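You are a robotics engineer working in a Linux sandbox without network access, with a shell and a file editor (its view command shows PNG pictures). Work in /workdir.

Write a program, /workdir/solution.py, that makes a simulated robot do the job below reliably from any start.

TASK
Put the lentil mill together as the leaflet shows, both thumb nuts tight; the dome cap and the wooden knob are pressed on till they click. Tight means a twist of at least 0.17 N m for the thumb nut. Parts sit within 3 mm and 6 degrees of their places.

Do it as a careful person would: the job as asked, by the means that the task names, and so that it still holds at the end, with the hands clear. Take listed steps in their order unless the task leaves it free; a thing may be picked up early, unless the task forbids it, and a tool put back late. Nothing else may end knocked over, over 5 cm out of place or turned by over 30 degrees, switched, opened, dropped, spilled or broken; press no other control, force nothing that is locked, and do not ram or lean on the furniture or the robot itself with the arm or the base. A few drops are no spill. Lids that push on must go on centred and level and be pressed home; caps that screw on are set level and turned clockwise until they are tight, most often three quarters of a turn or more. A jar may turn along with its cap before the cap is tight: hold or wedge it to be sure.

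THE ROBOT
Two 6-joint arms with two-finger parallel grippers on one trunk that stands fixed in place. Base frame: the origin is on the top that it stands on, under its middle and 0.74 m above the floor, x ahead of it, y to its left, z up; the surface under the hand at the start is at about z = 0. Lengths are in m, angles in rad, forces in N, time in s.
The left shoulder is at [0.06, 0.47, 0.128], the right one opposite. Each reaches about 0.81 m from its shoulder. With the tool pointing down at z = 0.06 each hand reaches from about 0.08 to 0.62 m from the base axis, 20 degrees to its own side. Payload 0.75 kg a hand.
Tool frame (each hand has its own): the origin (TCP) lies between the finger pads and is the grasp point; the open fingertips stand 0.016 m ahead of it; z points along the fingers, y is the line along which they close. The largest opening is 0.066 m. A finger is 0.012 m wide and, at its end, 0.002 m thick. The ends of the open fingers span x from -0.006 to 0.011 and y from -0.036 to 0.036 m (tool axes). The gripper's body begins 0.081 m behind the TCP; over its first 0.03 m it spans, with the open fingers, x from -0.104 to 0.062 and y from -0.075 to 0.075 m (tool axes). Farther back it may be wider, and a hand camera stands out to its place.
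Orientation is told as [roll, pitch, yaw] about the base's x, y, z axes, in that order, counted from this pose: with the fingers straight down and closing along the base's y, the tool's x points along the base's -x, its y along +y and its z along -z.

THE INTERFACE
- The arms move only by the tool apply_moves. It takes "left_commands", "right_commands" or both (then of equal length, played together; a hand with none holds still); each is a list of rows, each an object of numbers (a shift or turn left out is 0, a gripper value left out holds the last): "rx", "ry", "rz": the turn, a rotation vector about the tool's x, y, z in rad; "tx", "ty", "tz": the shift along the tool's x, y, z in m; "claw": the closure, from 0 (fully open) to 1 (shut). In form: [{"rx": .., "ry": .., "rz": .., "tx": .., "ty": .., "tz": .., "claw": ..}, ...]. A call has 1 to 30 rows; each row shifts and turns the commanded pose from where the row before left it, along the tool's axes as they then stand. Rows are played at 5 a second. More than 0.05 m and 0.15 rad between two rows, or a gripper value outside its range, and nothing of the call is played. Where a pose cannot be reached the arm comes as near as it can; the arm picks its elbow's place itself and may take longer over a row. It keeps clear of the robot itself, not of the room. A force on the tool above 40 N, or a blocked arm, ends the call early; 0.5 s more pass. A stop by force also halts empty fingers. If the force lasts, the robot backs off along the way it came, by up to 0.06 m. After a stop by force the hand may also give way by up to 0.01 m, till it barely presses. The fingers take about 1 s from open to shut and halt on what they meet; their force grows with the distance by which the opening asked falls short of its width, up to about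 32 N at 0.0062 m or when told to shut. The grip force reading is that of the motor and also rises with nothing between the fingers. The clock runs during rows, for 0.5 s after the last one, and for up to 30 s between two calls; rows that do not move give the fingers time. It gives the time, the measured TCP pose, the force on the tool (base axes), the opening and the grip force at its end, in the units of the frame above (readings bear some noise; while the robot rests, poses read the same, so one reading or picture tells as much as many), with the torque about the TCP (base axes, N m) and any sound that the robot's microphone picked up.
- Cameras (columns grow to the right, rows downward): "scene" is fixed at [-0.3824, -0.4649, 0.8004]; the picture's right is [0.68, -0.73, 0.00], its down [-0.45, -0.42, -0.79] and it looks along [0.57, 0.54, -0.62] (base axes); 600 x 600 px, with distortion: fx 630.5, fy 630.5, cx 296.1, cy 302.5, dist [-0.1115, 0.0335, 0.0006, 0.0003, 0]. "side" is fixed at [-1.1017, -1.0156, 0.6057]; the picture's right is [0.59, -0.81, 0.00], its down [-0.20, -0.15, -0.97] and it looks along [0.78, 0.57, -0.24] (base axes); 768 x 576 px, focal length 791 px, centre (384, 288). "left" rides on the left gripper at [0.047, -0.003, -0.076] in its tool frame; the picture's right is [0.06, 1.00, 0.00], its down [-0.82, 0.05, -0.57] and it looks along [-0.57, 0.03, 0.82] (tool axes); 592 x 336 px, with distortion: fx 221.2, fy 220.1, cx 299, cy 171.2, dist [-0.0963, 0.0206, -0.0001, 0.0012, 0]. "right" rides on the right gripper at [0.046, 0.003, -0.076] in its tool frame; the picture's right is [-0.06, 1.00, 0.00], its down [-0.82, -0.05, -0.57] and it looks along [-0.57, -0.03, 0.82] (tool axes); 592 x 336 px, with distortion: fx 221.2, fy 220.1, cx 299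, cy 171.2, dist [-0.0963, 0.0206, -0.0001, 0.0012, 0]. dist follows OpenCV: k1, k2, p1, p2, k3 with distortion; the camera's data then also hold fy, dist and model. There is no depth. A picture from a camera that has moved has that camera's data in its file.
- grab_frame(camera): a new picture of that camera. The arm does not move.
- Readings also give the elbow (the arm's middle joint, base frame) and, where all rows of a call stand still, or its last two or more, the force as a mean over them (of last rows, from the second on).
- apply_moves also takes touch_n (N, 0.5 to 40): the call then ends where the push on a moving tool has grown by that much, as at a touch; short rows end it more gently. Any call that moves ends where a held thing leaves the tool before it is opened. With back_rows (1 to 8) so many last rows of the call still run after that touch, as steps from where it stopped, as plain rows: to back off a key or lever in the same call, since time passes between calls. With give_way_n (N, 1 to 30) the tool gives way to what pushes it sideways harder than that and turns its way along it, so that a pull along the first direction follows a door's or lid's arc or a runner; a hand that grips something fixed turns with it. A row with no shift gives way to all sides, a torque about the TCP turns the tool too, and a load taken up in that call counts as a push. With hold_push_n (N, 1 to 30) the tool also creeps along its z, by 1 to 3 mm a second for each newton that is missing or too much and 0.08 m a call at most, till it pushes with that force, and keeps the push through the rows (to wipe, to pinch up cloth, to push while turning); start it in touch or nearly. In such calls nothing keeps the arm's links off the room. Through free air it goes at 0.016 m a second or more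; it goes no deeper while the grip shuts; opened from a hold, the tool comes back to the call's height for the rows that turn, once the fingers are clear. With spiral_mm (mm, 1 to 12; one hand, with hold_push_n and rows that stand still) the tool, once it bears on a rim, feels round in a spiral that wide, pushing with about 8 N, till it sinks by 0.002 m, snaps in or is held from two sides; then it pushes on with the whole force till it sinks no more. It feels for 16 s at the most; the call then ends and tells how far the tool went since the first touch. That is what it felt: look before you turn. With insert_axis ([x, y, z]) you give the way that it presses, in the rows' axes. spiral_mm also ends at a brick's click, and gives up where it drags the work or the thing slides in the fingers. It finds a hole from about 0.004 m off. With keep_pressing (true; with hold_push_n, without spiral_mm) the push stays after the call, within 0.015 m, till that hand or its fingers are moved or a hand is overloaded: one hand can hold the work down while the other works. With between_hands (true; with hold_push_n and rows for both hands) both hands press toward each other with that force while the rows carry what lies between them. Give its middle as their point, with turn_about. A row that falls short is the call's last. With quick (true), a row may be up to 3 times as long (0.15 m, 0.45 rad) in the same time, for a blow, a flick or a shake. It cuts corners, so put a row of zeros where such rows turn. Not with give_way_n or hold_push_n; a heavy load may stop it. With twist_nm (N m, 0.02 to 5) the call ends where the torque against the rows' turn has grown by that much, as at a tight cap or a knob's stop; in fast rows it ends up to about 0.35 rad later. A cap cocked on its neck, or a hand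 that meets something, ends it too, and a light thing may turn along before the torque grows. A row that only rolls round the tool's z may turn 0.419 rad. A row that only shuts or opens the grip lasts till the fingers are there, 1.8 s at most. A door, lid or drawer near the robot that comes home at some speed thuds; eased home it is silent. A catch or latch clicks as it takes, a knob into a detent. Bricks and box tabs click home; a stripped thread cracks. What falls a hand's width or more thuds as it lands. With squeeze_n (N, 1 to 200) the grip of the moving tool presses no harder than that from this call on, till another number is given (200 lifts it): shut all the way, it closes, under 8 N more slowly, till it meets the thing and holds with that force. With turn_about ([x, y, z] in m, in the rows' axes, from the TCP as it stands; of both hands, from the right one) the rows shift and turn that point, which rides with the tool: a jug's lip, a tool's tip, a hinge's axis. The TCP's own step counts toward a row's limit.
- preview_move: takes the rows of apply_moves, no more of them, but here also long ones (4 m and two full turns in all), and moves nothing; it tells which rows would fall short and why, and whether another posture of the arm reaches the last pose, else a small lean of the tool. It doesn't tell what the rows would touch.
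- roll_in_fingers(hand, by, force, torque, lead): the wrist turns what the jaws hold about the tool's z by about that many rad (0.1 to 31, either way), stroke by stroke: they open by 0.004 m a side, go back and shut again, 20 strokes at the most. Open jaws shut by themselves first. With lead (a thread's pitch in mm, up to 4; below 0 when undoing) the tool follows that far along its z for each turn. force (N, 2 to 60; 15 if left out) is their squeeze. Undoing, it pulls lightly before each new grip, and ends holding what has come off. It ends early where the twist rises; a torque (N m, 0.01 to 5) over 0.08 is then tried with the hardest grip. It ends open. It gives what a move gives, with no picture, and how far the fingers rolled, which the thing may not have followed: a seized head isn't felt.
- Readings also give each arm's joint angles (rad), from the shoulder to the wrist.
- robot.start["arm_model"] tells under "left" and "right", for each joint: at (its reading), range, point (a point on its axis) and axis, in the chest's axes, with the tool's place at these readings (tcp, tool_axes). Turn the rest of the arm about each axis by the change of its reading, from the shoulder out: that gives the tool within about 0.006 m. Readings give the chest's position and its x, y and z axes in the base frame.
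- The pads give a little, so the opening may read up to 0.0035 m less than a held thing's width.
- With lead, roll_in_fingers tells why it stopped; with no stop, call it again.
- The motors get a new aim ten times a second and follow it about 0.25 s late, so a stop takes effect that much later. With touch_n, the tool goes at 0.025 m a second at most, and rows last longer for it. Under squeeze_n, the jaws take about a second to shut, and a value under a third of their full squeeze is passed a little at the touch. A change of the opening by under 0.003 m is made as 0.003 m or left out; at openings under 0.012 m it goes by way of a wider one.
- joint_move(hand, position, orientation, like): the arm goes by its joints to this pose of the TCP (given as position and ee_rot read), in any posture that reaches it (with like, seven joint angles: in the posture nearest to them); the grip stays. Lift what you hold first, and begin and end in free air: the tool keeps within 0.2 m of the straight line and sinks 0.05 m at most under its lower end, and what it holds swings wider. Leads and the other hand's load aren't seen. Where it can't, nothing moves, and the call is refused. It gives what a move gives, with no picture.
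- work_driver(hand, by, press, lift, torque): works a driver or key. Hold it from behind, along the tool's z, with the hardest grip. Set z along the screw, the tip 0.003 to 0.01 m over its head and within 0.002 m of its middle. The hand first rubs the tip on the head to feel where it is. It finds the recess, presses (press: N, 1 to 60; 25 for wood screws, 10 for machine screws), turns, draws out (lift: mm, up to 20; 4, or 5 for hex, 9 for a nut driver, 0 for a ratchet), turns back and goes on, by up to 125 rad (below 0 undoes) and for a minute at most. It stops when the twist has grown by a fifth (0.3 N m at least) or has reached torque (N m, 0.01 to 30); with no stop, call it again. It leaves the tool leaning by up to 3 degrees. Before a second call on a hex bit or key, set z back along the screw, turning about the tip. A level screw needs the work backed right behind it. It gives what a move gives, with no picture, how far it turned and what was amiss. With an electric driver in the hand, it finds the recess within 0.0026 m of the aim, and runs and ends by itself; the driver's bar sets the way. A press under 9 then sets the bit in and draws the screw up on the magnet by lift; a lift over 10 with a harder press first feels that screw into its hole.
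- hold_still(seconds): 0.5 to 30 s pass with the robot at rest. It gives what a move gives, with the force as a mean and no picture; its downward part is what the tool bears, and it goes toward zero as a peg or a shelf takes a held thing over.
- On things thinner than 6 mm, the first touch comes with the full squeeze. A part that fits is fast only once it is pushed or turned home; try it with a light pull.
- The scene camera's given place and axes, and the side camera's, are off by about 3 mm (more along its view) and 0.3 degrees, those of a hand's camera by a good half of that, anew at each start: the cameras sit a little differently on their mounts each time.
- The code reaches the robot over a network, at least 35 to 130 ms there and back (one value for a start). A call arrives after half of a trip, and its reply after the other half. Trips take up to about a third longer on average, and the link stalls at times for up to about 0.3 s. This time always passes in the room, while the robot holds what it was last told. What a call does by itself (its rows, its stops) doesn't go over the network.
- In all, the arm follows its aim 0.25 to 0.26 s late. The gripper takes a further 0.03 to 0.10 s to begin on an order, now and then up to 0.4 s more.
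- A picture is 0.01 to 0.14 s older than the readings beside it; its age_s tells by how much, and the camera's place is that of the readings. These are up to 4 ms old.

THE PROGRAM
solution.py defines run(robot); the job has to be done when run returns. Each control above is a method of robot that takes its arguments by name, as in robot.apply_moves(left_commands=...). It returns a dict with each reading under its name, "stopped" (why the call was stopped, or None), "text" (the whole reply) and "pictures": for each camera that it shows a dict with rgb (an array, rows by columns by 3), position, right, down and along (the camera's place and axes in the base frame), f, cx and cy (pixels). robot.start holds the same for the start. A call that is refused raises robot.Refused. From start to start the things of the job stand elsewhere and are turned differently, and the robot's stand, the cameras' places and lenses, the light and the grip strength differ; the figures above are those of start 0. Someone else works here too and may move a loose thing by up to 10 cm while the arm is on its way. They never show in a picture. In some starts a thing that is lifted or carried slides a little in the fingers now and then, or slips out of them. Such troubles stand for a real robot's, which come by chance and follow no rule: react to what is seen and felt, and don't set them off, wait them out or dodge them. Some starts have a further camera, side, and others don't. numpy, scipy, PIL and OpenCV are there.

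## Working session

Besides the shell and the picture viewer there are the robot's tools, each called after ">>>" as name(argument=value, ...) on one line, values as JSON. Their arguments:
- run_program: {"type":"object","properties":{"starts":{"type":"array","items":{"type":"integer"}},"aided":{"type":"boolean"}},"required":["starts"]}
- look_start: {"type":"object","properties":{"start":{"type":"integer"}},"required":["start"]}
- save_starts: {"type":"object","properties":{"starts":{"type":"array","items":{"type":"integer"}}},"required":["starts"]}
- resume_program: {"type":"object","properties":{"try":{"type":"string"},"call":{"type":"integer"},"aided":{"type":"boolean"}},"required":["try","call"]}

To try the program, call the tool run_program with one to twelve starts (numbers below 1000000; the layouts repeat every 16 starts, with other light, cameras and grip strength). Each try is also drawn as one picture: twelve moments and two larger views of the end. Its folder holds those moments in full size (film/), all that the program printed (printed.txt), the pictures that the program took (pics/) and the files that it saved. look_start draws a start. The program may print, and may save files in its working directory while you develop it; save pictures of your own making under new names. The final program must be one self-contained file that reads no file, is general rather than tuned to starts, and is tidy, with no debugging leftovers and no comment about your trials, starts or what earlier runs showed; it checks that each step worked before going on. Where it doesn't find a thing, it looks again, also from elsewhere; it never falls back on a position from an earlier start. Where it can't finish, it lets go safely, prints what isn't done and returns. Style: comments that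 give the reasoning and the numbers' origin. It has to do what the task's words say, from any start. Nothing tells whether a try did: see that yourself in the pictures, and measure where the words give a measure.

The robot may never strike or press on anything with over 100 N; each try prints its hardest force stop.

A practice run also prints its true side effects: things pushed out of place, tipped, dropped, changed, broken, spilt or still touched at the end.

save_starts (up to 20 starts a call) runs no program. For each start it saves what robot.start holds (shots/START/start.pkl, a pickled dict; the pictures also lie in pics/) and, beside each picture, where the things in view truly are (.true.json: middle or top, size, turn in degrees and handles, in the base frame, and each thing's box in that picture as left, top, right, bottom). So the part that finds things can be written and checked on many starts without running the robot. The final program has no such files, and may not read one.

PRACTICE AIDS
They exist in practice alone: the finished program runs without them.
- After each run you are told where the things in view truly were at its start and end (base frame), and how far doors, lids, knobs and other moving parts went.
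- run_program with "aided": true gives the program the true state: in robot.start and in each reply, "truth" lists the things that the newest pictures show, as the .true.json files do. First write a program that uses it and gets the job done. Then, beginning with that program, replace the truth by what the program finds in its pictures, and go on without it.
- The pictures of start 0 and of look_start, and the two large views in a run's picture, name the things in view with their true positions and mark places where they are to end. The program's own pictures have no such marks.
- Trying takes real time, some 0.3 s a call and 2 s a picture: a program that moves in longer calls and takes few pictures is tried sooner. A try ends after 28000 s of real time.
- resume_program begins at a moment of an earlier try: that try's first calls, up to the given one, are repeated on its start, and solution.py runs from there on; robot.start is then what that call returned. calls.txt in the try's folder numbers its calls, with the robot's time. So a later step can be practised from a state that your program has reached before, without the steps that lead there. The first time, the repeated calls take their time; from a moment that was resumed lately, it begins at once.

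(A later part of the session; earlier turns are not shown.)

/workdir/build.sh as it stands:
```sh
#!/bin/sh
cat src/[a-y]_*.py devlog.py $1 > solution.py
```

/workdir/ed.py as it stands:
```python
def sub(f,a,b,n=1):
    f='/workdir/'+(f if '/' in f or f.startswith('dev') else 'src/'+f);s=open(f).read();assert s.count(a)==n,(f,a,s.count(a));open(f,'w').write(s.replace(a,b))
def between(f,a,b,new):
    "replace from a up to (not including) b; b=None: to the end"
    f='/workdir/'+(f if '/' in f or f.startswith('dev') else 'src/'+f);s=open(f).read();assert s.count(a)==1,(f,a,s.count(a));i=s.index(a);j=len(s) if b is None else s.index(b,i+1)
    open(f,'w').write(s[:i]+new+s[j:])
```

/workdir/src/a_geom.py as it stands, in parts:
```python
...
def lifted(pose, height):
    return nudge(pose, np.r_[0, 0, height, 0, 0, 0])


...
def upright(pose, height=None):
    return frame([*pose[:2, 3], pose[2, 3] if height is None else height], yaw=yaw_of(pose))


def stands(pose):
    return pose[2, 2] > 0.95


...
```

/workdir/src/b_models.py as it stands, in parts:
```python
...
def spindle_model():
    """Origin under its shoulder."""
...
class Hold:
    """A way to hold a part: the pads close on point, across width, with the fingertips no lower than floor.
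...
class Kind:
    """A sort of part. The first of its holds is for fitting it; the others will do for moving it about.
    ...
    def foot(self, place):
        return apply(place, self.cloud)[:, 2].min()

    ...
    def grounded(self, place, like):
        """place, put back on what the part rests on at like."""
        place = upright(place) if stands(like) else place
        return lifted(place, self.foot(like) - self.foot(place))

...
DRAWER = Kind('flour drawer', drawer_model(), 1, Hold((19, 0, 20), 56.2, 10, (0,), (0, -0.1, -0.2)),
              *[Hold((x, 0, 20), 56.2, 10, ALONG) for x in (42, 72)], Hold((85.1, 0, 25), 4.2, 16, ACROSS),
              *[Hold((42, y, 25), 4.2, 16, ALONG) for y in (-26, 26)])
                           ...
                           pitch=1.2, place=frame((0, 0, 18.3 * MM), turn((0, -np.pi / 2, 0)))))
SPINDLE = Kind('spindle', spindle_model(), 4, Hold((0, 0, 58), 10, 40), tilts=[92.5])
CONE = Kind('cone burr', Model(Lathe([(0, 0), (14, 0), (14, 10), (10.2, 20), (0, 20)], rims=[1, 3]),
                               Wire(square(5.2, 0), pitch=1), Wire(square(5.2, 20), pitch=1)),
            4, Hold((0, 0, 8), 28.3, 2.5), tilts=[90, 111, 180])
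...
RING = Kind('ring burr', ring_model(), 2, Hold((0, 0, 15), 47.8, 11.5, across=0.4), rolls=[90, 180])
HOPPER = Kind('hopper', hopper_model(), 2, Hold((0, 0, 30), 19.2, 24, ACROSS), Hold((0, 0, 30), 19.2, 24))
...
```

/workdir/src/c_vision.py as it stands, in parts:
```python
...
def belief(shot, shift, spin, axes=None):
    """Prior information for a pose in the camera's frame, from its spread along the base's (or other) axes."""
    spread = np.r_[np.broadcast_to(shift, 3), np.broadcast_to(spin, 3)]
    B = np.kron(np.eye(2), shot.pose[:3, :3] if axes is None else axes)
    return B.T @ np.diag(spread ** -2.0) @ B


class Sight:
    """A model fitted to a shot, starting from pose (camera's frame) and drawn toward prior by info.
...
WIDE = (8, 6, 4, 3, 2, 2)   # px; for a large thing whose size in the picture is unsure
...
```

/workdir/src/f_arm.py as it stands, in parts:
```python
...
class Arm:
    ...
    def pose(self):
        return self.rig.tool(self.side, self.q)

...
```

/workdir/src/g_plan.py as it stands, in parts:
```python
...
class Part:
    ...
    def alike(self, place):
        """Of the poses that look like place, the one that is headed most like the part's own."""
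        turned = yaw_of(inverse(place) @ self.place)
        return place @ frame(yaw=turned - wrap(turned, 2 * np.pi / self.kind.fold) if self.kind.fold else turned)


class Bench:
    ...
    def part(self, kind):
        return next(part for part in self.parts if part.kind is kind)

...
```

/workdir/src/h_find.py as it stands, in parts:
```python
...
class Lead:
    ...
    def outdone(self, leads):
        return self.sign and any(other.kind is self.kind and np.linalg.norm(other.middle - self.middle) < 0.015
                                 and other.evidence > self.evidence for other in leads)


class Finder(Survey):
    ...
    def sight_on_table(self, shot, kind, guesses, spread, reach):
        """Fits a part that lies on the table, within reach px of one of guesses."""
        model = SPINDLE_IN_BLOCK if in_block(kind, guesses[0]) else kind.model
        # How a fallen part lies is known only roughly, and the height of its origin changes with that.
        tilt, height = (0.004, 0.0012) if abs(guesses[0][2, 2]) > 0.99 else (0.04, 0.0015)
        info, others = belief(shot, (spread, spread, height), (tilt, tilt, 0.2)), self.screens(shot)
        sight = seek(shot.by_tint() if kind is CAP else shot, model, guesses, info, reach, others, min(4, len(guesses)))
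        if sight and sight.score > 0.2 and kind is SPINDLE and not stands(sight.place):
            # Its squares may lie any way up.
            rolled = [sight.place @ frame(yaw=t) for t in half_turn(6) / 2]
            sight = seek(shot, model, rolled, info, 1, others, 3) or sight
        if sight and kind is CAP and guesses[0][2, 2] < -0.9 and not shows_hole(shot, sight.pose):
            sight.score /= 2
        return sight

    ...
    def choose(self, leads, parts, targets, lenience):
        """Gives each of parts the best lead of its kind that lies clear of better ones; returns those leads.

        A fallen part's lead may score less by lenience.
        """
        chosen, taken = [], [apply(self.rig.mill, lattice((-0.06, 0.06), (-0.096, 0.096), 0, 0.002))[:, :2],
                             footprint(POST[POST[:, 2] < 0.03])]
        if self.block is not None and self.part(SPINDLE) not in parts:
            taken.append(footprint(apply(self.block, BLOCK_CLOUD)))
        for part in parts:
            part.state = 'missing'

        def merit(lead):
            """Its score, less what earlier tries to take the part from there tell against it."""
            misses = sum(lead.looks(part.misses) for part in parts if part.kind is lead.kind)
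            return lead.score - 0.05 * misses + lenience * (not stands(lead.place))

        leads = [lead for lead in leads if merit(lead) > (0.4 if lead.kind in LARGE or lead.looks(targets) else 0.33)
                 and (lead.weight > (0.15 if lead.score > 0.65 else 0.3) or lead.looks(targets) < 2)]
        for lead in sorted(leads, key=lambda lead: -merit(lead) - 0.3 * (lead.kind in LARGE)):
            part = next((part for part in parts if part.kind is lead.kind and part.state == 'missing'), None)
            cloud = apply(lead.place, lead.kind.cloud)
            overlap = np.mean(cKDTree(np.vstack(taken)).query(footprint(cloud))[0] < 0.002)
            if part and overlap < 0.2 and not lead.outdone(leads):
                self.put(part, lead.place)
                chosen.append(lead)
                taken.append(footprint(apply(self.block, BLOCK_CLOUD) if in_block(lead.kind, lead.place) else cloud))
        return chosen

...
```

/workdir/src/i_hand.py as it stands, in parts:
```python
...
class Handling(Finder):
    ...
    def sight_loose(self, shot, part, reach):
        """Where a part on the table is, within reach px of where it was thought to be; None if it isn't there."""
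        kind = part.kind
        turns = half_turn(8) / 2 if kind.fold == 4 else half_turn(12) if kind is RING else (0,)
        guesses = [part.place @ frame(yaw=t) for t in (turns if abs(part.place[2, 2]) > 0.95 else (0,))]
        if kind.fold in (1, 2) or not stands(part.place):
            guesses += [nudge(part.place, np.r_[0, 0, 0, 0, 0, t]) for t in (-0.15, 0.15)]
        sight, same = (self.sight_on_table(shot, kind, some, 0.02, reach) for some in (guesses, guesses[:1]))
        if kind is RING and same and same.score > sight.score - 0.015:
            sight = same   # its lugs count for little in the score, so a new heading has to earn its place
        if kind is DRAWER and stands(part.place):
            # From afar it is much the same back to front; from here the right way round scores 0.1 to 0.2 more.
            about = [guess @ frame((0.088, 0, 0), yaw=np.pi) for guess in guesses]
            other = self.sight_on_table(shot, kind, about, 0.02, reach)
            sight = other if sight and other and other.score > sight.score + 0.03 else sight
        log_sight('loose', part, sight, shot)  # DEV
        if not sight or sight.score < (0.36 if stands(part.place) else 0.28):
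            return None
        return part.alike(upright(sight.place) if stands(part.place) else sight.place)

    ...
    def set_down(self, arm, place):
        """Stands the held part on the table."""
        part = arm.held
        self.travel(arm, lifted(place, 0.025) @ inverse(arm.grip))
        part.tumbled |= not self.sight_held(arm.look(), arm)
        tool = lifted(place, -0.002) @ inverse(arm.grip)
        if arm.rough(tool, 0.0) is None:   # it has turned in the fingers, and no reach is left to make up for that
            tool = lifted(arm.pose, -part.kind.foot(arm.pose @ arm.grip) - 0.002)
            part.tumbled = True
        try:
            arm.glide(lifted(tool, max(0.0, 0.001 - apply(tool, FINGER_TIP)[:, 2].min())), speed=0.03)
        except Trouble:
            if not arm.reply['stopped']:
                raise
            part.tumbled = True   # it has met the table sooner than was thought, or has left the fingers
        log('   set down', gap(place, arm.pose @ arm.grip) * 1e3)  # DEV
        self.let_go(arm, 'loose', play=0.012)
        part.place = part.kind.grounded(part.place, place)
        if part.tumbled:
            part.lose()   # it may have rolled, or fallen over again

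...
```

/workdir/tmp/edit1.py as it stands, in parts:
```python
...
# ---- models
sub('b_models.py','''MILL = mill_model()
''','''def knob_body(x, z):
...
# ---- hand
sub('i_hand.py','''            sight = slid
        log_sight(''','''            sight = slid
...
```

```bash
cd /workdir && for s in 141 146 152; do echo == $s; grep -n "DROPPED\|TROUBLE\|TEST" runs/038_start$s/dev.txt | cut -c1-140 | head -14; done; L=$(grep -n "DROPPED spindle" runs/038_start141/dev.txt | head -1 | cut -d: -f1); sed -n "$L,+40p" runs/038_start141/dev.txt | grep search | cut -c1-150
```

```text
== 141
46:TROUBLE stopped in row 5 (right hand): the held thing left the tool; the commanded pose is now the measured one ['advance:2874', 'fetch:2
48:   DROPPED ring burr [229.9   7.5  30.3]
131:TEST spindle [ 60.  109.8 203.2] 397.4
132:TROUBLE dev drop ['advance:2863', 'lower:3026', 'lower:2317', 'travel:1442', 'swing:3021']
134:   DROPPED spindle [392.5 157.7 170.2]
== 146
179:TEST hopper [  6.1  83.3 188.3] 435.6
180:TROUBLE dev drop ['advance:2863', 'lower:3026', 'lower:2317', 'travel:1442', 'swing:3021']
182:   DROPPED hopper [344.7 127.2 198.5]
== 152
193:TEST thumb nut [ 23.8  67.6 141.2] 449.2
194:TROUBLE dev drop ['advance:2863', 'lower:3026', 'lower:2317', 'travel:1442', 'swing:3021']
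196:   DROPPED thumb nut [347.6 244.1 144.8]
200:TROUBLE the fingers did not close on the thumb nut ['advance:2876', 'take_up_again:2822', 'grasp:2177', 'close_on:2165']
206:TROUBLE the fingers did not close on the thumb nut ['advance:2876', 'take_up_again:2822', 'grasp:2177', 'close_on:2165']
212:TROUBLE the fingers did not close on the thumb nut ['advance:2876', 'take_up_again:2822', 'grasp:2177', 'close_on:2165']
218:TROUBLE the fingers did not close on the thumb nut ['advance:2876', 'take_up_again:2822', 'grasp:2177', 'close_on:2165']
224:TROUBLE the fingers did not close on the thumb nut ['advance:2876', 'take_up_again:2822', 'grasp:2177', 'close_on:2165']
230:TROUBLE the fingers did not close on the thumb nut ['advance:2876', 'take_up_again:2822', 'grasp:2177', 'close_on:2165']
235:TROUBLE the fingers did not close on the thumb nut ['advance:2876', 'take_up_again:2822', 'grasp:2177', 'close_on:2165']
241:TROUBLE the fingers did not close on the thumb nut ['advance:2876', 'take_up_again:2822', 'grasp:2177', 'close_on:2165']
247:TROUBLE the fingers did not close on the thumb nut ['advance:2876', 'take_up_again:2822', 'grasp:2177', 'close_on:2165']
250:TROUBLE the thumb nut is not on the mill ['advance:2876', 'take_up_again:2814']
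489:TEST mill crank [-14.6 -24.7 191.2] 1288.5
   search 0 ['spindle'] []
   search 1 ['thumb nut'] [('spindle', 41, 10, -1)]
   search 2 ['thumb nut'] [('spindle', 41, 10, -1)]
   search 3 [] [('spindle', 48, 35, -15)]
   search 4 ['thumb nut'] [('spindle', 55, 112, -16)]
   search 5 ['thumb nut'] [('spindle', 55, 112, -16)]
   search 6 ['thumb nut'] [('spindle', 55, 112, -16)]
   search 7 ['thumb nut'] [('spindle', 55, 112, -16)]
   search 8 ['thumb nut'] [('spindle', 54, 125, -16)]
   search 9 ['thumb nut'] [('spindle', 54, 125, -16)]
   search 10 ['thumb nut'] [('spindle', 54, 125, -16)]
   search 11 ['thumb nut'] [('spindle', 54, 125, -16)]
   search 12 ['thumb nut'] [('spindle', 54, 125, -16)]
   search 13 ['thumb nut'] [('spindle', 54, 125, -16)]
   search 14 ['thumb nut'] [('spindle', 54, 125, -16)]
   search 15 ['thumb nut'] [('spindle', 54, 125, -16)]
   search 16 ['thumb nut'] [('spindle', 54, 125, -16)]
   search 17 ['thumb nut'] [('spindle', 54, 125, -16)]
   search 18 ['thumb nut'] [('spindle', 54, 125, -16)]
   search 19 ['thumb nut'] [('spindle', 53, 139, -16)]
```

```bash
cd /workdir && export PYTHONPATH=/workdir:$PYTHONPATH OPENBLAS_NUM_THREADS=1 && for s in 146 152; do L=$(grep -n "DROPPED" runs/038_start$s/dev.txt | tail -1 | cut -d: -f1); sed -n "$L,+60p" runs/038_start$s/dev.txt | grep "DROPPED\|search\|LIES\|TROU" | cut -c1-150 | head -14; done;  for f in runs/0{27,29,3}*/dev.txt; do grep -h -B1 "  wiggle" $f 2>/dev/null | grep "#.* held " | awk '{print $3}' ; done | sort -n | head -12 | tr '\n' ' '; tail -c 1200 runs/038_start152/dev.txt; cat e10.py
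```

```text
   DROPPED hopper [344.7 127.2 198.5]
   search 0 ['hopper'] []
LIES hopper [ -3.8 148.7  23.1] 5
   search 1 [] [('hopper', 47, 43, 100), ('thumb nut', 46, 76, 100)]
   search 2 ['thumb nut'] [('hopper', 43, 115, 100)]
   search 3 ['thumb nut'] [('hopper', 45, 154, 100)]
   search 4 ['thumb nut'] [('hopper', 45, 154, 100)]
   search 5 ['thumb nut'] [('hopper', 45, 170, 100)]
   search 6 ['thumb nut'] [('hopper', 46, 206, 100)]
   search 7 ['thumb nut'] [('hopper', 46, 206, 100)]
   search 8 ['thumb nut'] [('hopper', 46, 206, 100)]
   search 9 ['thumb nut'] [('hopper', 46, 206, 100), ('wooden knob', 74, 19, 100)]
   search 10 ['thumb nut'] [('hopper', 46, 206, 100), ('wooden knob', 74, 19, 100)]
   search 11 ['thumb nut'] [('hopper', 46, 206, 100)]
   DROPPED wooden knob [331.  101.7 179.8]
   search 0 ['wooden knob'] []
LIES wooden knob [ -24.1 -160.3   15. ] 127
   search 1 ['wooden knob'] []
   search 2 ['wooden knob'] []
   search 3 ['wooden knob'] []
   search 4 ['wooden knob'] []
   search 5 ['wooden knob'] []
   search 6 ['wooden knob'] []
   search 7 ['wooden knob'] []
   search 8 [] [('wooden knob', 31, 67, 8)]
   search 9 ['wooden knob'] []
   search 10 ['wooden knob'] []
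   search 11 ['wooden knob'] []
0.17 0.26 0.34 0.37 0.38 0.42 0.43 0.44 0.44 0.46 0.47 0.49 ['wooden knob'] []
   tour right [ 140. -180.] 0.564 3.685
   search 14 ['wooden knob'] []
   tour left [200. 540.] 0.294 3.251
   search 15 [] [('wooden knob', 25, 20, 22)]
   search 16 ['wooden knob'] []
   tour left [440. 360.] 0.28 2.952
   search 17 ['wooden knob'] []
   tour left [140. 240.] 0.251 2.677
   search 18 ['wooden knob'] []
   tour right [ 440. -120.] 0.216 2.355
   search 19 ['wooden knob'] []
   tour right [200. -60.] 0.228 2.116
   search 20 ['wooden knob'] []
   tour right [ 500. -180.] 0.186 1.918
   search 21 [] [('wooden knob', 32, 27, 1)]
   search 22 ['wooden knob'] []
   tour left [440. 120.] 0.136 1.717
   search 23 ['wooden knob'] []
   tour left [260. 600.] 0.154 1.53
   search 24 [] [('wooden knob', 38, 9, 31)]
   tight route -77.118
   no look no free way for the hand
   search 24 [] [('wooden knob', 38, 9, 31)]
   tight route -77.146
   no look no free way for the hand
   search 24 [] [('wooden knob', 32, 5, 2)]
   search 24 [] [('wooden knob', 32, 5, 2)]
   tight route -68.244
   no look no free way for the hand
   search 24 ['wooden knob'] []
   tour left [200. 300.] 0.126 1.385
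   search 25 ['wooden knob'] []
   tour left [380. 480.] 0.117 1.258

# dev: let go of parts on purpose on the way over the mill, to test the recovery
_swing,_lower=Arm.swing,Job.lower
_RNG=[None];_DONE=set();_ARMED=[False]
def swing(self,stops,speed=0.2,width=None):
    if not(_ARMED[0] and self.held): return _swing(self,stops,speed,width)
    _ARMED[0]=False
    corners=[self.aim_q]+[q+self.droop(q) for q in stops]
    path=np.vstack([corners[0]]+[np.linspace(a,b,12)[1:] for a,b in zip(corners,corners[1:])])
    rows=list(self.pace(path,speed));at=np.array([(self.rig.tool(self.side,q)@self.grip)[:3,3] for q in rows])
    d=np.abs(at-self.rig.mill[:3,3])[:,:2];near=np.flatnonzero((d[:,0]<0.08)&(d[:,1]<0.11))
    near=near[:-2] if len(near)>2 else near
    i=max(1,_RNG[0].choice(near)-1)
    self.play(rows[:i]);self.play((rows[i:]+rows[-1:]*3)[:3],min(0.066,self.hold.width+0.014))
    log('TEST',self.held.kind.name,(at[min(i+1,len(at)-1)]-self.rig.mill[:3,3])*1e3,self.reply['time'])
    self.fingers(min(0.066,self.hold.width+0.02))
    raise Trouble('dev drop')
def lower(self,arm):
    if _RNG[0] is None: _RNG[0]=np.random.default_rng(int(self.robot.start['pictures']['scene']['rgb'].sum()))
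    if id(arm.held) not in _DONE:
        _DONE.add(id(arm.held));_ARMED[0]=_RNG[0].uniform()<(0.15 if arm.held.kind in(SPINDLE,CONE,RING) else 0.35)
    return _lower(self,arm)
Arm.swing,Job.lower=swing,lower
_collect=Finder.collect
def collect(self,shot,*a):
    for p in self.those('missing'):
        if p.tumbled:
            for t in shot.truth or []:
                key=(t['name'],tuple(np.round(t['centre'],3)))
                if t['name']==p.kind.name and key not in _DONE: _DONE.add(key);log('LIES',t['name'],(np.array(t['centre'])-self.rig.mill[:3,3])*1e3,t['tilt'])
    return _collect(self,shot,*a)
Finder.collect=collect
_search=Finder.search
def search(self,shots):
    try: _search(self,shots)
    except NotFound:
        if any(p.tumbled and p.place is not None for p in self.those('missing')): raise KeyboardInterrupt('dev: not found')
        raise
Finder.search=search
_run=run
def run(robot):
    try: _run(robot)
    except KeyboardInterrupt as e: print(e)
```

```bash
cd /workdir && grep -n "def stands" -A4 src/*.py; grep -n "def upright" -A6 src/a_geom.py; grep -n "def grips_for" -A48 src/g_plan.py; grep -n "^def seek" -A28 src/c_vision.py; grep -n "^def belief" -A12 src/c_vision.py
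```

```text
src/a_geom.py:67:def stands(pose):
src/a_geom.py-68-    return pose[2, 2] > 0.95
src/a_geom.py-69-
src/a_geom.py-70-
src/a_geom.py-71-def wrap(angle, period=2 * np.pi):
63:def upright(pose, height=None):
64-    return frame([*pose[:2, 3], pose[2, 3] if height is None else height], yaw=yaw_of(pose))
65-
66-
67-def stands(pose):
68-    return pose[2, 2] > 0.95
69-
59:def grips_for(kind, holds, before=UP, after=UP):
60-    """The grips, easiest first, for a part whose direction before points up as it is taken, and after as it is left.
61-
62-    To tip it, the hand leans half that turn one way at first, and as far the other way in the end.
63-    """
64-    grips = []
65-    for hold in dict.fromkeys([*holds, *[hold.snug for hold in holds]]):
66-        floors = [(UP, hold.floor) if up[2] > 0.95 else (up, (kind.cloud @ up).min() + 2 * MM)
67-                  for up in (before, after)]
68-        for spin in hold.spins:
69-            ups = np.array([before, after]) @ turn((0, 0, spin))
70-            askew = np.abs(ups[:, 1]).max()   # of the closing axis; it is best level
71-            for lean in hold.leans if askew < (0.55 if kind is CRANK else 0.2) else ():
72-                tool = grip_pose(hold, spin, np.arctan2(*ups.sum(0)[::2]) + lean, floors)
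73-                strain = LEAN_COST * (abs(lean) + askew) + hold.across * abs(np.sin(spin))
74-                grips.append(Grip(strain + (hold.snug is not holds[0].snug) + (hold not in holds), hold, tool))
75-    return sorted(grips, key=lambda grip: grip.strain)
76-
77-
78-def endwise_grips(kind, up):
79-    """Grips across the two ends of a part on its side: one that has rolled against something may offer no others."""
80-    along = unit(UP - up * up[2])
81-    level = frame(R=np.array([np.cross(along, up), along, up]).T)
82-    cloud = kind.cloud @ level[:3, :3] / MM
83-    strip = cloud[np.abs(cloud[:, 0] - cloud[:, 0].min() - np.ptp(cloud[:, 0]) / 2) < 8]   # what comes between the pads
84-    size = np.ptp(strip, axis=0)
85-    if abs(up[2]) > 0.9 or size[1] > 40:
86-        return []
87-    holds = Hold(strip.max(0) - (size[0] / 2, size[1] / 2, 8), size[1], cloud[:, 2].min() + 2, ALONG),
88-    grips = [Grip(grip.strain + 1.5, grip.hold, level @ grip.tool) for grip in grips_for(kind, holds)]
89-    holds[0].point = holds[0].snug.point = apply(level, holds[0].point)
90-    return grips
91-
92-
93-# The robot's camera post stands on the base's origin and leans back.
94-POST = np.array([(r * np.cos(a) - 0.2 * z, r * np.sin(a), z) for a in np.arange(0, 6.2, np.pi / 8)
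95-                 for r, z in [(0.055, 0.02), (0.055, 0.04)] + [(0.03, z) for z in np.arange(0.06, 0.5, 0.02)]])
96-
97-LEAFLET_CLOUD = np.array([np.array(LEAFLET_SIZE) * (s, y, s) for s in np.linspace(0, 1, 28)
98-                          for y in np.linspace(-1, 1, 35)]) * MM
99-MILL_CLOUD = np.vstack([MILL.cloud(), lattice((FRONT * MM, -FRONT * MM), (-0.085, 0.085), DECK * MM)])
100-BLOCK_CLOUD = BLOCK.cloud()
101-# Another job's tools and boxes lie at the right, from 0.37 m beside the mill on; none is over 0.06 m high.
102-NEIGHBOURS = lattice((-0.2, 0.2), (-0.45, -0.37), 0.06, 0.015)
103-WALL_Y = 0.50   # the room's wall, from the mill, less a margin
104-
105-
106-class Part:
107-    """One of the parts. seat is where it belongs in the mill's frame, place where it is or last was."""
212:def seek(shot, model, guesses, info, reach, others=(), tries=2, reaches=(4, 3, 2, 2), rank=lambda sight: sight.score):
213-    """Slides each guess (base frame) over the shot by up to reach px, fits the best few, and gives the best by rank."""
214-    found = []
215-    for guess in guesses:
216-        pose = inverse(shot.pose) @ guess
217-        outline = Outline(shot, model, pose, others)
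218-        if len(outline.points) >= 12:
219-            scores = outline.slide(reach)
220-            row, column = np.unravel_index(scores.argmax(), scores.shape)
221-            found.append((scores[row, column], outline, pose, np.array([column, row]) - reach))
222-    sights = []
223-    for _, outline, pose, shift in sorted(found, key=lambda f: -f[0])[:tries]:
224-        J = pose_rows(outline, pose)
225-        step = np.linalg.solve(J.T @ J + info, J.T @ (outline.normals @ shift))
226-        sights.append(Sight(shot, model, nudge(pose, step), info, pose, others, reaches))
227-    return max(sights, key=rank, default=None)
228-
229-
230-class TopView:
231-    """The table in a shot, drawn as from straight above, 1 mm to the pixel, for finding flat outlines."""
232-
233-    LEVEL = 0.015   # the height that is drawn true
234-
235-    def __init__(self, shot, area, blockers):
236-        """area is the lowest and highest (x, y) to draw; what the hull of each cloud in blockers covers is left out."""
237-        self.eye = shot.pose[:3, 3]
238-        self.corner = np.maximum(area[0], self.eye[:2] - 0.25)
239-        x, y = np.meshgrid(*[np.arange(low, max(low + 0.01, high), MM)
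240-                             for low, high in zip(self.corner, np.minimum(area[1], self.eye[:2] + 0.25))])
166:def belief(shot, shift, spin, axes=None):
167-    """Prior information for a pose in the camera's frame, from its spread along the base's (or other) axes."""
168-    spread = np.r_[np.broadcast_to(shift, 3), np.broadcast_to(spin, 3)]
169-    B = np.kron(np.eye(2), shot.pose[:3, :3] if axes is None else axes)
170-    return B.T @ np.diag(spread ** -2.0) @ B
171-
172-
173-class Sight:
174-    """A model fitted to a shot, starting from pose (camera's frame) and drawn toward prior by info.
175-
176-    score is the share of the expected edges that the picture bears out.
177-    """
178-
```

```bash
cd /workdir && export PYTHONPATH=/workdir:$PYTHONPATH OPENBLAS_NUM_THREADS=1 && cat > tmp/e.py <<'EOF'
from ed import *
sub('a_geom.py','''def stands(pose):
    return pose[2, 2] > 0.95
''','''def stands(pose):
    """Whether it is the right way up, if only leaning on something."""
    return pose[2, 2] > 0.95


def is_level(pose):
    return abs(pose[2, 2]) > 0.999


def levelled(pose):
    """pose, without a lean of under 2.5 degrees, which is more likely an error of the sight."""
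    return upright(pose) if stands(pose) and is_level(pose) else pose
''')
sub('b_models.py','''        place = upright(place) if stands(like) else place
        return lifted(place, self.foot(like) - self.foot(place))''','''        return lifted(levelled(place), self.foot(like) - self.foot(levelled(place)))''')
sub('b_models.py','''SPINDLE = Kind('spindle', spindle_model(), 4, Hold((0, 0, 58), 10, 40), tilts=[92.5])''',
'''SPINDLE = Kind('spindle', spindle_model(), 4, Hold((0, 0, 58), 10, 40), Hold((0, 0, 34), 10, 20), Hold((0, 0, 5), 16, 0),
               tilts=[92.5])''')
sub('h_find.py','''(0.004, 0.0012) if abs(guesses[0][2, 2]) > 0.99 else (0.04, 0.0015)''','''(0.004, 0.0012) if is_level(guesses[0]) else (0.04, 0.0015)''')
sub('h_find.py','''        if sight and sight.score > 0.2 and kind is SPINDLE and not stands(sight.place):
''','''        tumbled = any(part.tumbled for part in self.parts if part.kind is kind)
        if sight and tumbled and 0.25 < sight.score < 0.6 and kind in (DRAWER, CONE, RING, HOPPER):
            # It may lean on something; by chance alone the looser fit scores up to 0.11 better.
            leaning = Sight(shot, model, sight.pose, belief(shot, (spread, spread, 0.003), 0.15), None, others, WIDE)
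            sight = leaning if leaning.score > sight.score + 0.12 else sight
        if sight and sight.score > 0.2 and kind is SPINDLE and not stands(sight.place):
''')
sub('h_find.py','''            if part and overlap < 0.2 and not lead.outdone(leads):
''','''            # A part that fell may lie partly on another one.
            if part and overlap < (0.6 if lead.score > (0.55 if lead.sign else 0.4) and lenience else 0.2) and not lead.outdone(leads):
''')
sub('i_hand.py','''        return part.alike(upright(sight.place) if stands(part.place) else sight.place)''','''        return part.alike(levelled(sight.place))''')
sub('i_hand.py','''        part.place = part.kind.grounded(part.place, place)
''','''        part.place = part.kind.grounded(upright(part.place) if stands(place) else part.place, place)
''')
EOF
python3 tmp/e.py; grep -n "WIDE =" src/*.py; sed -n 179,211p src/c_vision.py; grep -n "DROPPED\|LIES" runs/038*/dev.txt | cut -c10-120
```

```text
src/c_vision.py:209:WIDE = (8, 6, 4, 3, 2, 2)   # px; for a large thing whose size in the picture is unsure
    def __init__(self, shot, model, pose, info, prior=None, others=(), reaches=(4, 3, 2, 2)):
        prior = pose if prior is None else prior
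        self.shot, self.pose, self.info = shot, pose, np.zeros((6, 6))
        self.score, self.count, self.share = 0.0, 0, 0.0
        for reach in reaches:
            outline = Outline(shot, model, self.pose, others)
            if len(outline.points) < 12:
                self.score = 0.0
                return
            offsets, trust = outline.match(reach)
            J, step = pose_rows(outline, self.pose), np.zeros(6)
            # Edges scatter by 0.25 px, but neighbours err alike: each counts as good to 1 px only.
            for width in (reach, reach / 2, reach / 3):
                weight = trust / (1 + ((offsets - J @ step) / width) ** 2) ** 2
                self.info = J.T @ (J * weight[:, None])
                step = np.linalg.solve(self.info + info, J.T @ (weight * offsets) - info @ gap(self.pose, prior))
            self.pose = nudge(self.pose, step)
            left = offsets - J @ step
            self.score = float(np.mean(trust * np.exp(-(left / 0.7) ** 2)))
            self.count, self.share = len(left), outline.share

    @property
    def place(self):
        return self.shot.pose @ self.pose

    def evidence(self):
        """The edges borne out beyond chance: this ranks poses that show more or less of the model."""
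        return (self.score - 0.3) * self.count


WIDE = (8, 6, 4, 3, 2, 2)   # px; for a large thing whose size in the picture is unsure


start141/dev.txt:48:   DROPPED ring burr [229.9   7.5  30.3]
start141/dev.txt:51:LIES ring burr [-110.   -67.6   10. ] 0
start141/dev.txt:74:LIES ring burr [-137.  -114.6   10. ] 0
start141/dev.txt:134:   DROPPED spindle [392.5 157.7 170.2]
start141/dev.txt:137:LIES spindle [114.  -69.6  12. ] 99
start142/dev.txt:117:   DROPPED spindle [324.4 126.1 166.7]
start142/dev.txt:120:LIES spindle [  89.1 -155.2    7. ] 93
start143/dev.txt:119:   DROPPED cone burr [353.  126.9 191.4]
start143/dev.txt:122:LIES cone burr [ 29.9 112.4  14. ] 17
start144/dev.txt:256:   DROPPED thumb nut [322.5  96.4 225.1]
start144/dev.txt:259:LIES thumb nut [ 1.9 71.7 98. ] 0
start144/dev.txt:260:LIES thumb nut [-18.1 291.7  11. ] 90
start144/dev.txt:292:LIES thumb nut [-160.1 -158.3    8. ] 0
start144/dev.txt:313:LIES thumb nut [-102.1  -58.3    8. ] 0
start144/dev.txt:400:   DROPPED spacer collar [339.2 116.3 167.6]
start144/dev.txt:406:LIES spacer collar [ -5.1 -11.3  96. ] 124
start145/dev.txt:276:LIES thumb nut [-25.3 -78.8  74.1] 180
start145/dev.txt:277:LIES thumb nut [ 1.7 69.2 98.1] 0
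start146/dev.txt:182:   DROPPED hopper [344.7 127.2 198.5]
start146/dev.txt:185:LIES hopper [ -3.8 148.7  23.1] 5
start147/dev.txt:167:   DROPPED ring burr [280.8  48.2 126.9]
start147/dev.txt:170:LIES ring burr [-142.9  -21.3   10. ] 0
start147/dev.txt:213:   DROPPED hopper [390.  160.9 185.9]
start147/dev.txt:216:LIES hopper [ 49.1 149.7  22. ] 4
start148/dev.txt:98:   DROPPED spindle [348.3  97.5 137.7]
start148/dev.txt:101:LIES spindle [ 26.8 -73.7  72. ] 97
start149/dev.txt:123:   DROPPED cone burr [351.4  82.9 176.3]
start149/dev.txt:126:LIES cone burr [ 98.  113.1   9.9] 0
start149/dev.txt:222:   DROPPED thumb nut [321.8 113.5 221.1]
start150/dev.txt:90:   DROPPED spindle [307.7 122.2 192.3]
start150/dev.txt:93:LIES spindle [  41.2 -184.8    7.1] 93
start150/dev.txt:126:LIES spindle [-165.8   45.2   54.1] 0
start150/dev.txt:204:   DROPPED ring burr [278.1 -24.1  96.5]
start150/dev.txt:207:LIES ring burr [ -97.8 -112.8   10.1] 0
start150/dev.txt:257:   DROPPED hopper [358.5 119.9 190.3]
start150/dev.txt:260:LIES hopper [ 74.2 131.2  22.1] 9
start151/dev.txt:384:   DROPPED dome cap [339.8  61.6 162.2]
start151/dev.txt:397:   DROPPED dome cap [209.1 135.4  56.1]
start151/dev.txt:400:LIES dome cap [-102.1   20.6    7. ] 0
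start152/dev.txt:196:   DROPPED thumb nut [347.6 244.1 144.8]
start152/dev.txt:335:LIES thumb nut [ 3.9 65.7 98. ] 0
start152/dev.txt:336:LIES thumb nut [-176.1  -33.3   11. ] 90
start152/dev.txt:363:LIES thumb nut [-197.1 -114.3    8. ] 0
start152/dev.txt:383:LIES thumb nut [-136.1  -35.3    8. ] 0
start152/dev.txt:492:   DROPPED mill crank [334.7 166.  187.6]
start152/dev.txt:495:LIES mill crank [  78.9 -238.3    9. ] 114
start152/dev.txt:556:LIES mill crank [-193.1  -54.3   10. ] 90
start152/dev.txt:577:LIES mill crank [-141.1 -194.3   10. ] 90
start152/dev.txt:601:LIES mill crank [-200.1  -56.3   13. ] 0
start152/dev.txt:661:   DROPPED wooden knob [331.  101.7 179.8]
start152/dev.txt:664:LIES wooden knob [ -24.1 -160.3   15. ] 127
```

```bash
cd /workdir && export PYTHONPATH=/workdir:$PYTHONPATH OPENBLAS_NUM_THREADS=1 && cat > tmp/e.py <<'EOF'
from ed import *
sub('h_find.py','''            # A part that fell may lie partly on another one.
            if part and overlap < (0.6 if lead.score > (0.55 if lead.sign else 0.4) and lenience else 0.2) and not lead.outdone(leads):
''','''            # A part that fell may lean on something, or lie across one that was there before.
            beneath, leaning = lead.sign is None and lead.score > 0.4, lead.score > 0.55 and overlap < 0.6
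            if part and (overlap < 0.2 or fell and (beneath or leaning)) and not lead.outdone(leads):
''')
sub('h_find.py','''        for part in parts:
            part.state = 'missing'

''','''        fell = any(part.tumbled for part in parts)
        for part in parts:
            part.state = 'missing'

''')
EOF
python3 tmp/e.py; (timeout 550 python3 rp.py 038_start152 038_start143 038_start150 > tmp/o1.txt 2>&1 &) ; timeout 550 python3 rp.py 038_start146 038_start147 038_start141 2>&1; sleep 5; cat tmp/o1.txt
```

```text
038_start146 hopper (5, (2, 5)) 12 18 s [(np.float64(0.77), np.float64(2.4), 5, 2)]
038_start147 hopper (4, (2, 4)) 3 4 s [(np.float64(0.64), np.float64(2.0), 4, 2)]
038_start141 spindle (99, (3, 99)) 3 8 s [(np.float64(0.55), np.float64(1.1), 99, 3), (np.float64(0.47), np.float64(1.1), 100, 3), (np.float64(0.38), np.float64(1.2), 91, 8), (np.float64(0.36), np.float64(0.4), 89, 199), (np.float64(0.34), np.float64(0.7), 93, 78)]
038_start152 wooden knob (128, (4, 127)) 2 5 s [(np.float64(0.65), np.float64(0.9), 128, 4), (np.float64(0.53), np.float64(0.8), 88, 4), (np.float64(0.53), np.float64(0.8), 87, 4), (np.float64(0.53), np.float64(0.8), 85, 4), (np.float64(0.51), np.float64(0.8), 73, 4), (np.float64(0.49), np.float64(0.8), 74, 4), (np.float64(0.41), np.float64(0.9), 0, 5)]
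038_start143 cone burr (13, (3, 17)) 5 12 s [(np.float64(0.51), np.float64(2.4), 13, 3), (np.float64(0.46), np.float64(0.1), 0, 244), (np.float64(0.41), np.float64(2.4), 0, 5), (np.float64(0.41), np.float64(2.3), 0, 5), (np.float64(0.41), np.float64(2.3), 0, 4), (np.float64(0.36), np.float64(0.1), 0, 267), (np.float64(0.31), np.float64(2.4), 94, 8)]
038_start150 hopper (9, (3, 9)) 3 5 s [(np.float64(0.67), np.float64(1.2), 9, 3), (np.float64(0.39), np.float64(1.1), 0, 5)]
```

```bash
cd /workdir && python3 final.py | tail -5; ./build.sh e10.py
```

```text
unused methods []
unread attrs set()
unused local edges 124 ['eye']
unused local hides 127 ['eye']
unused local edges 251 ['eye']
```

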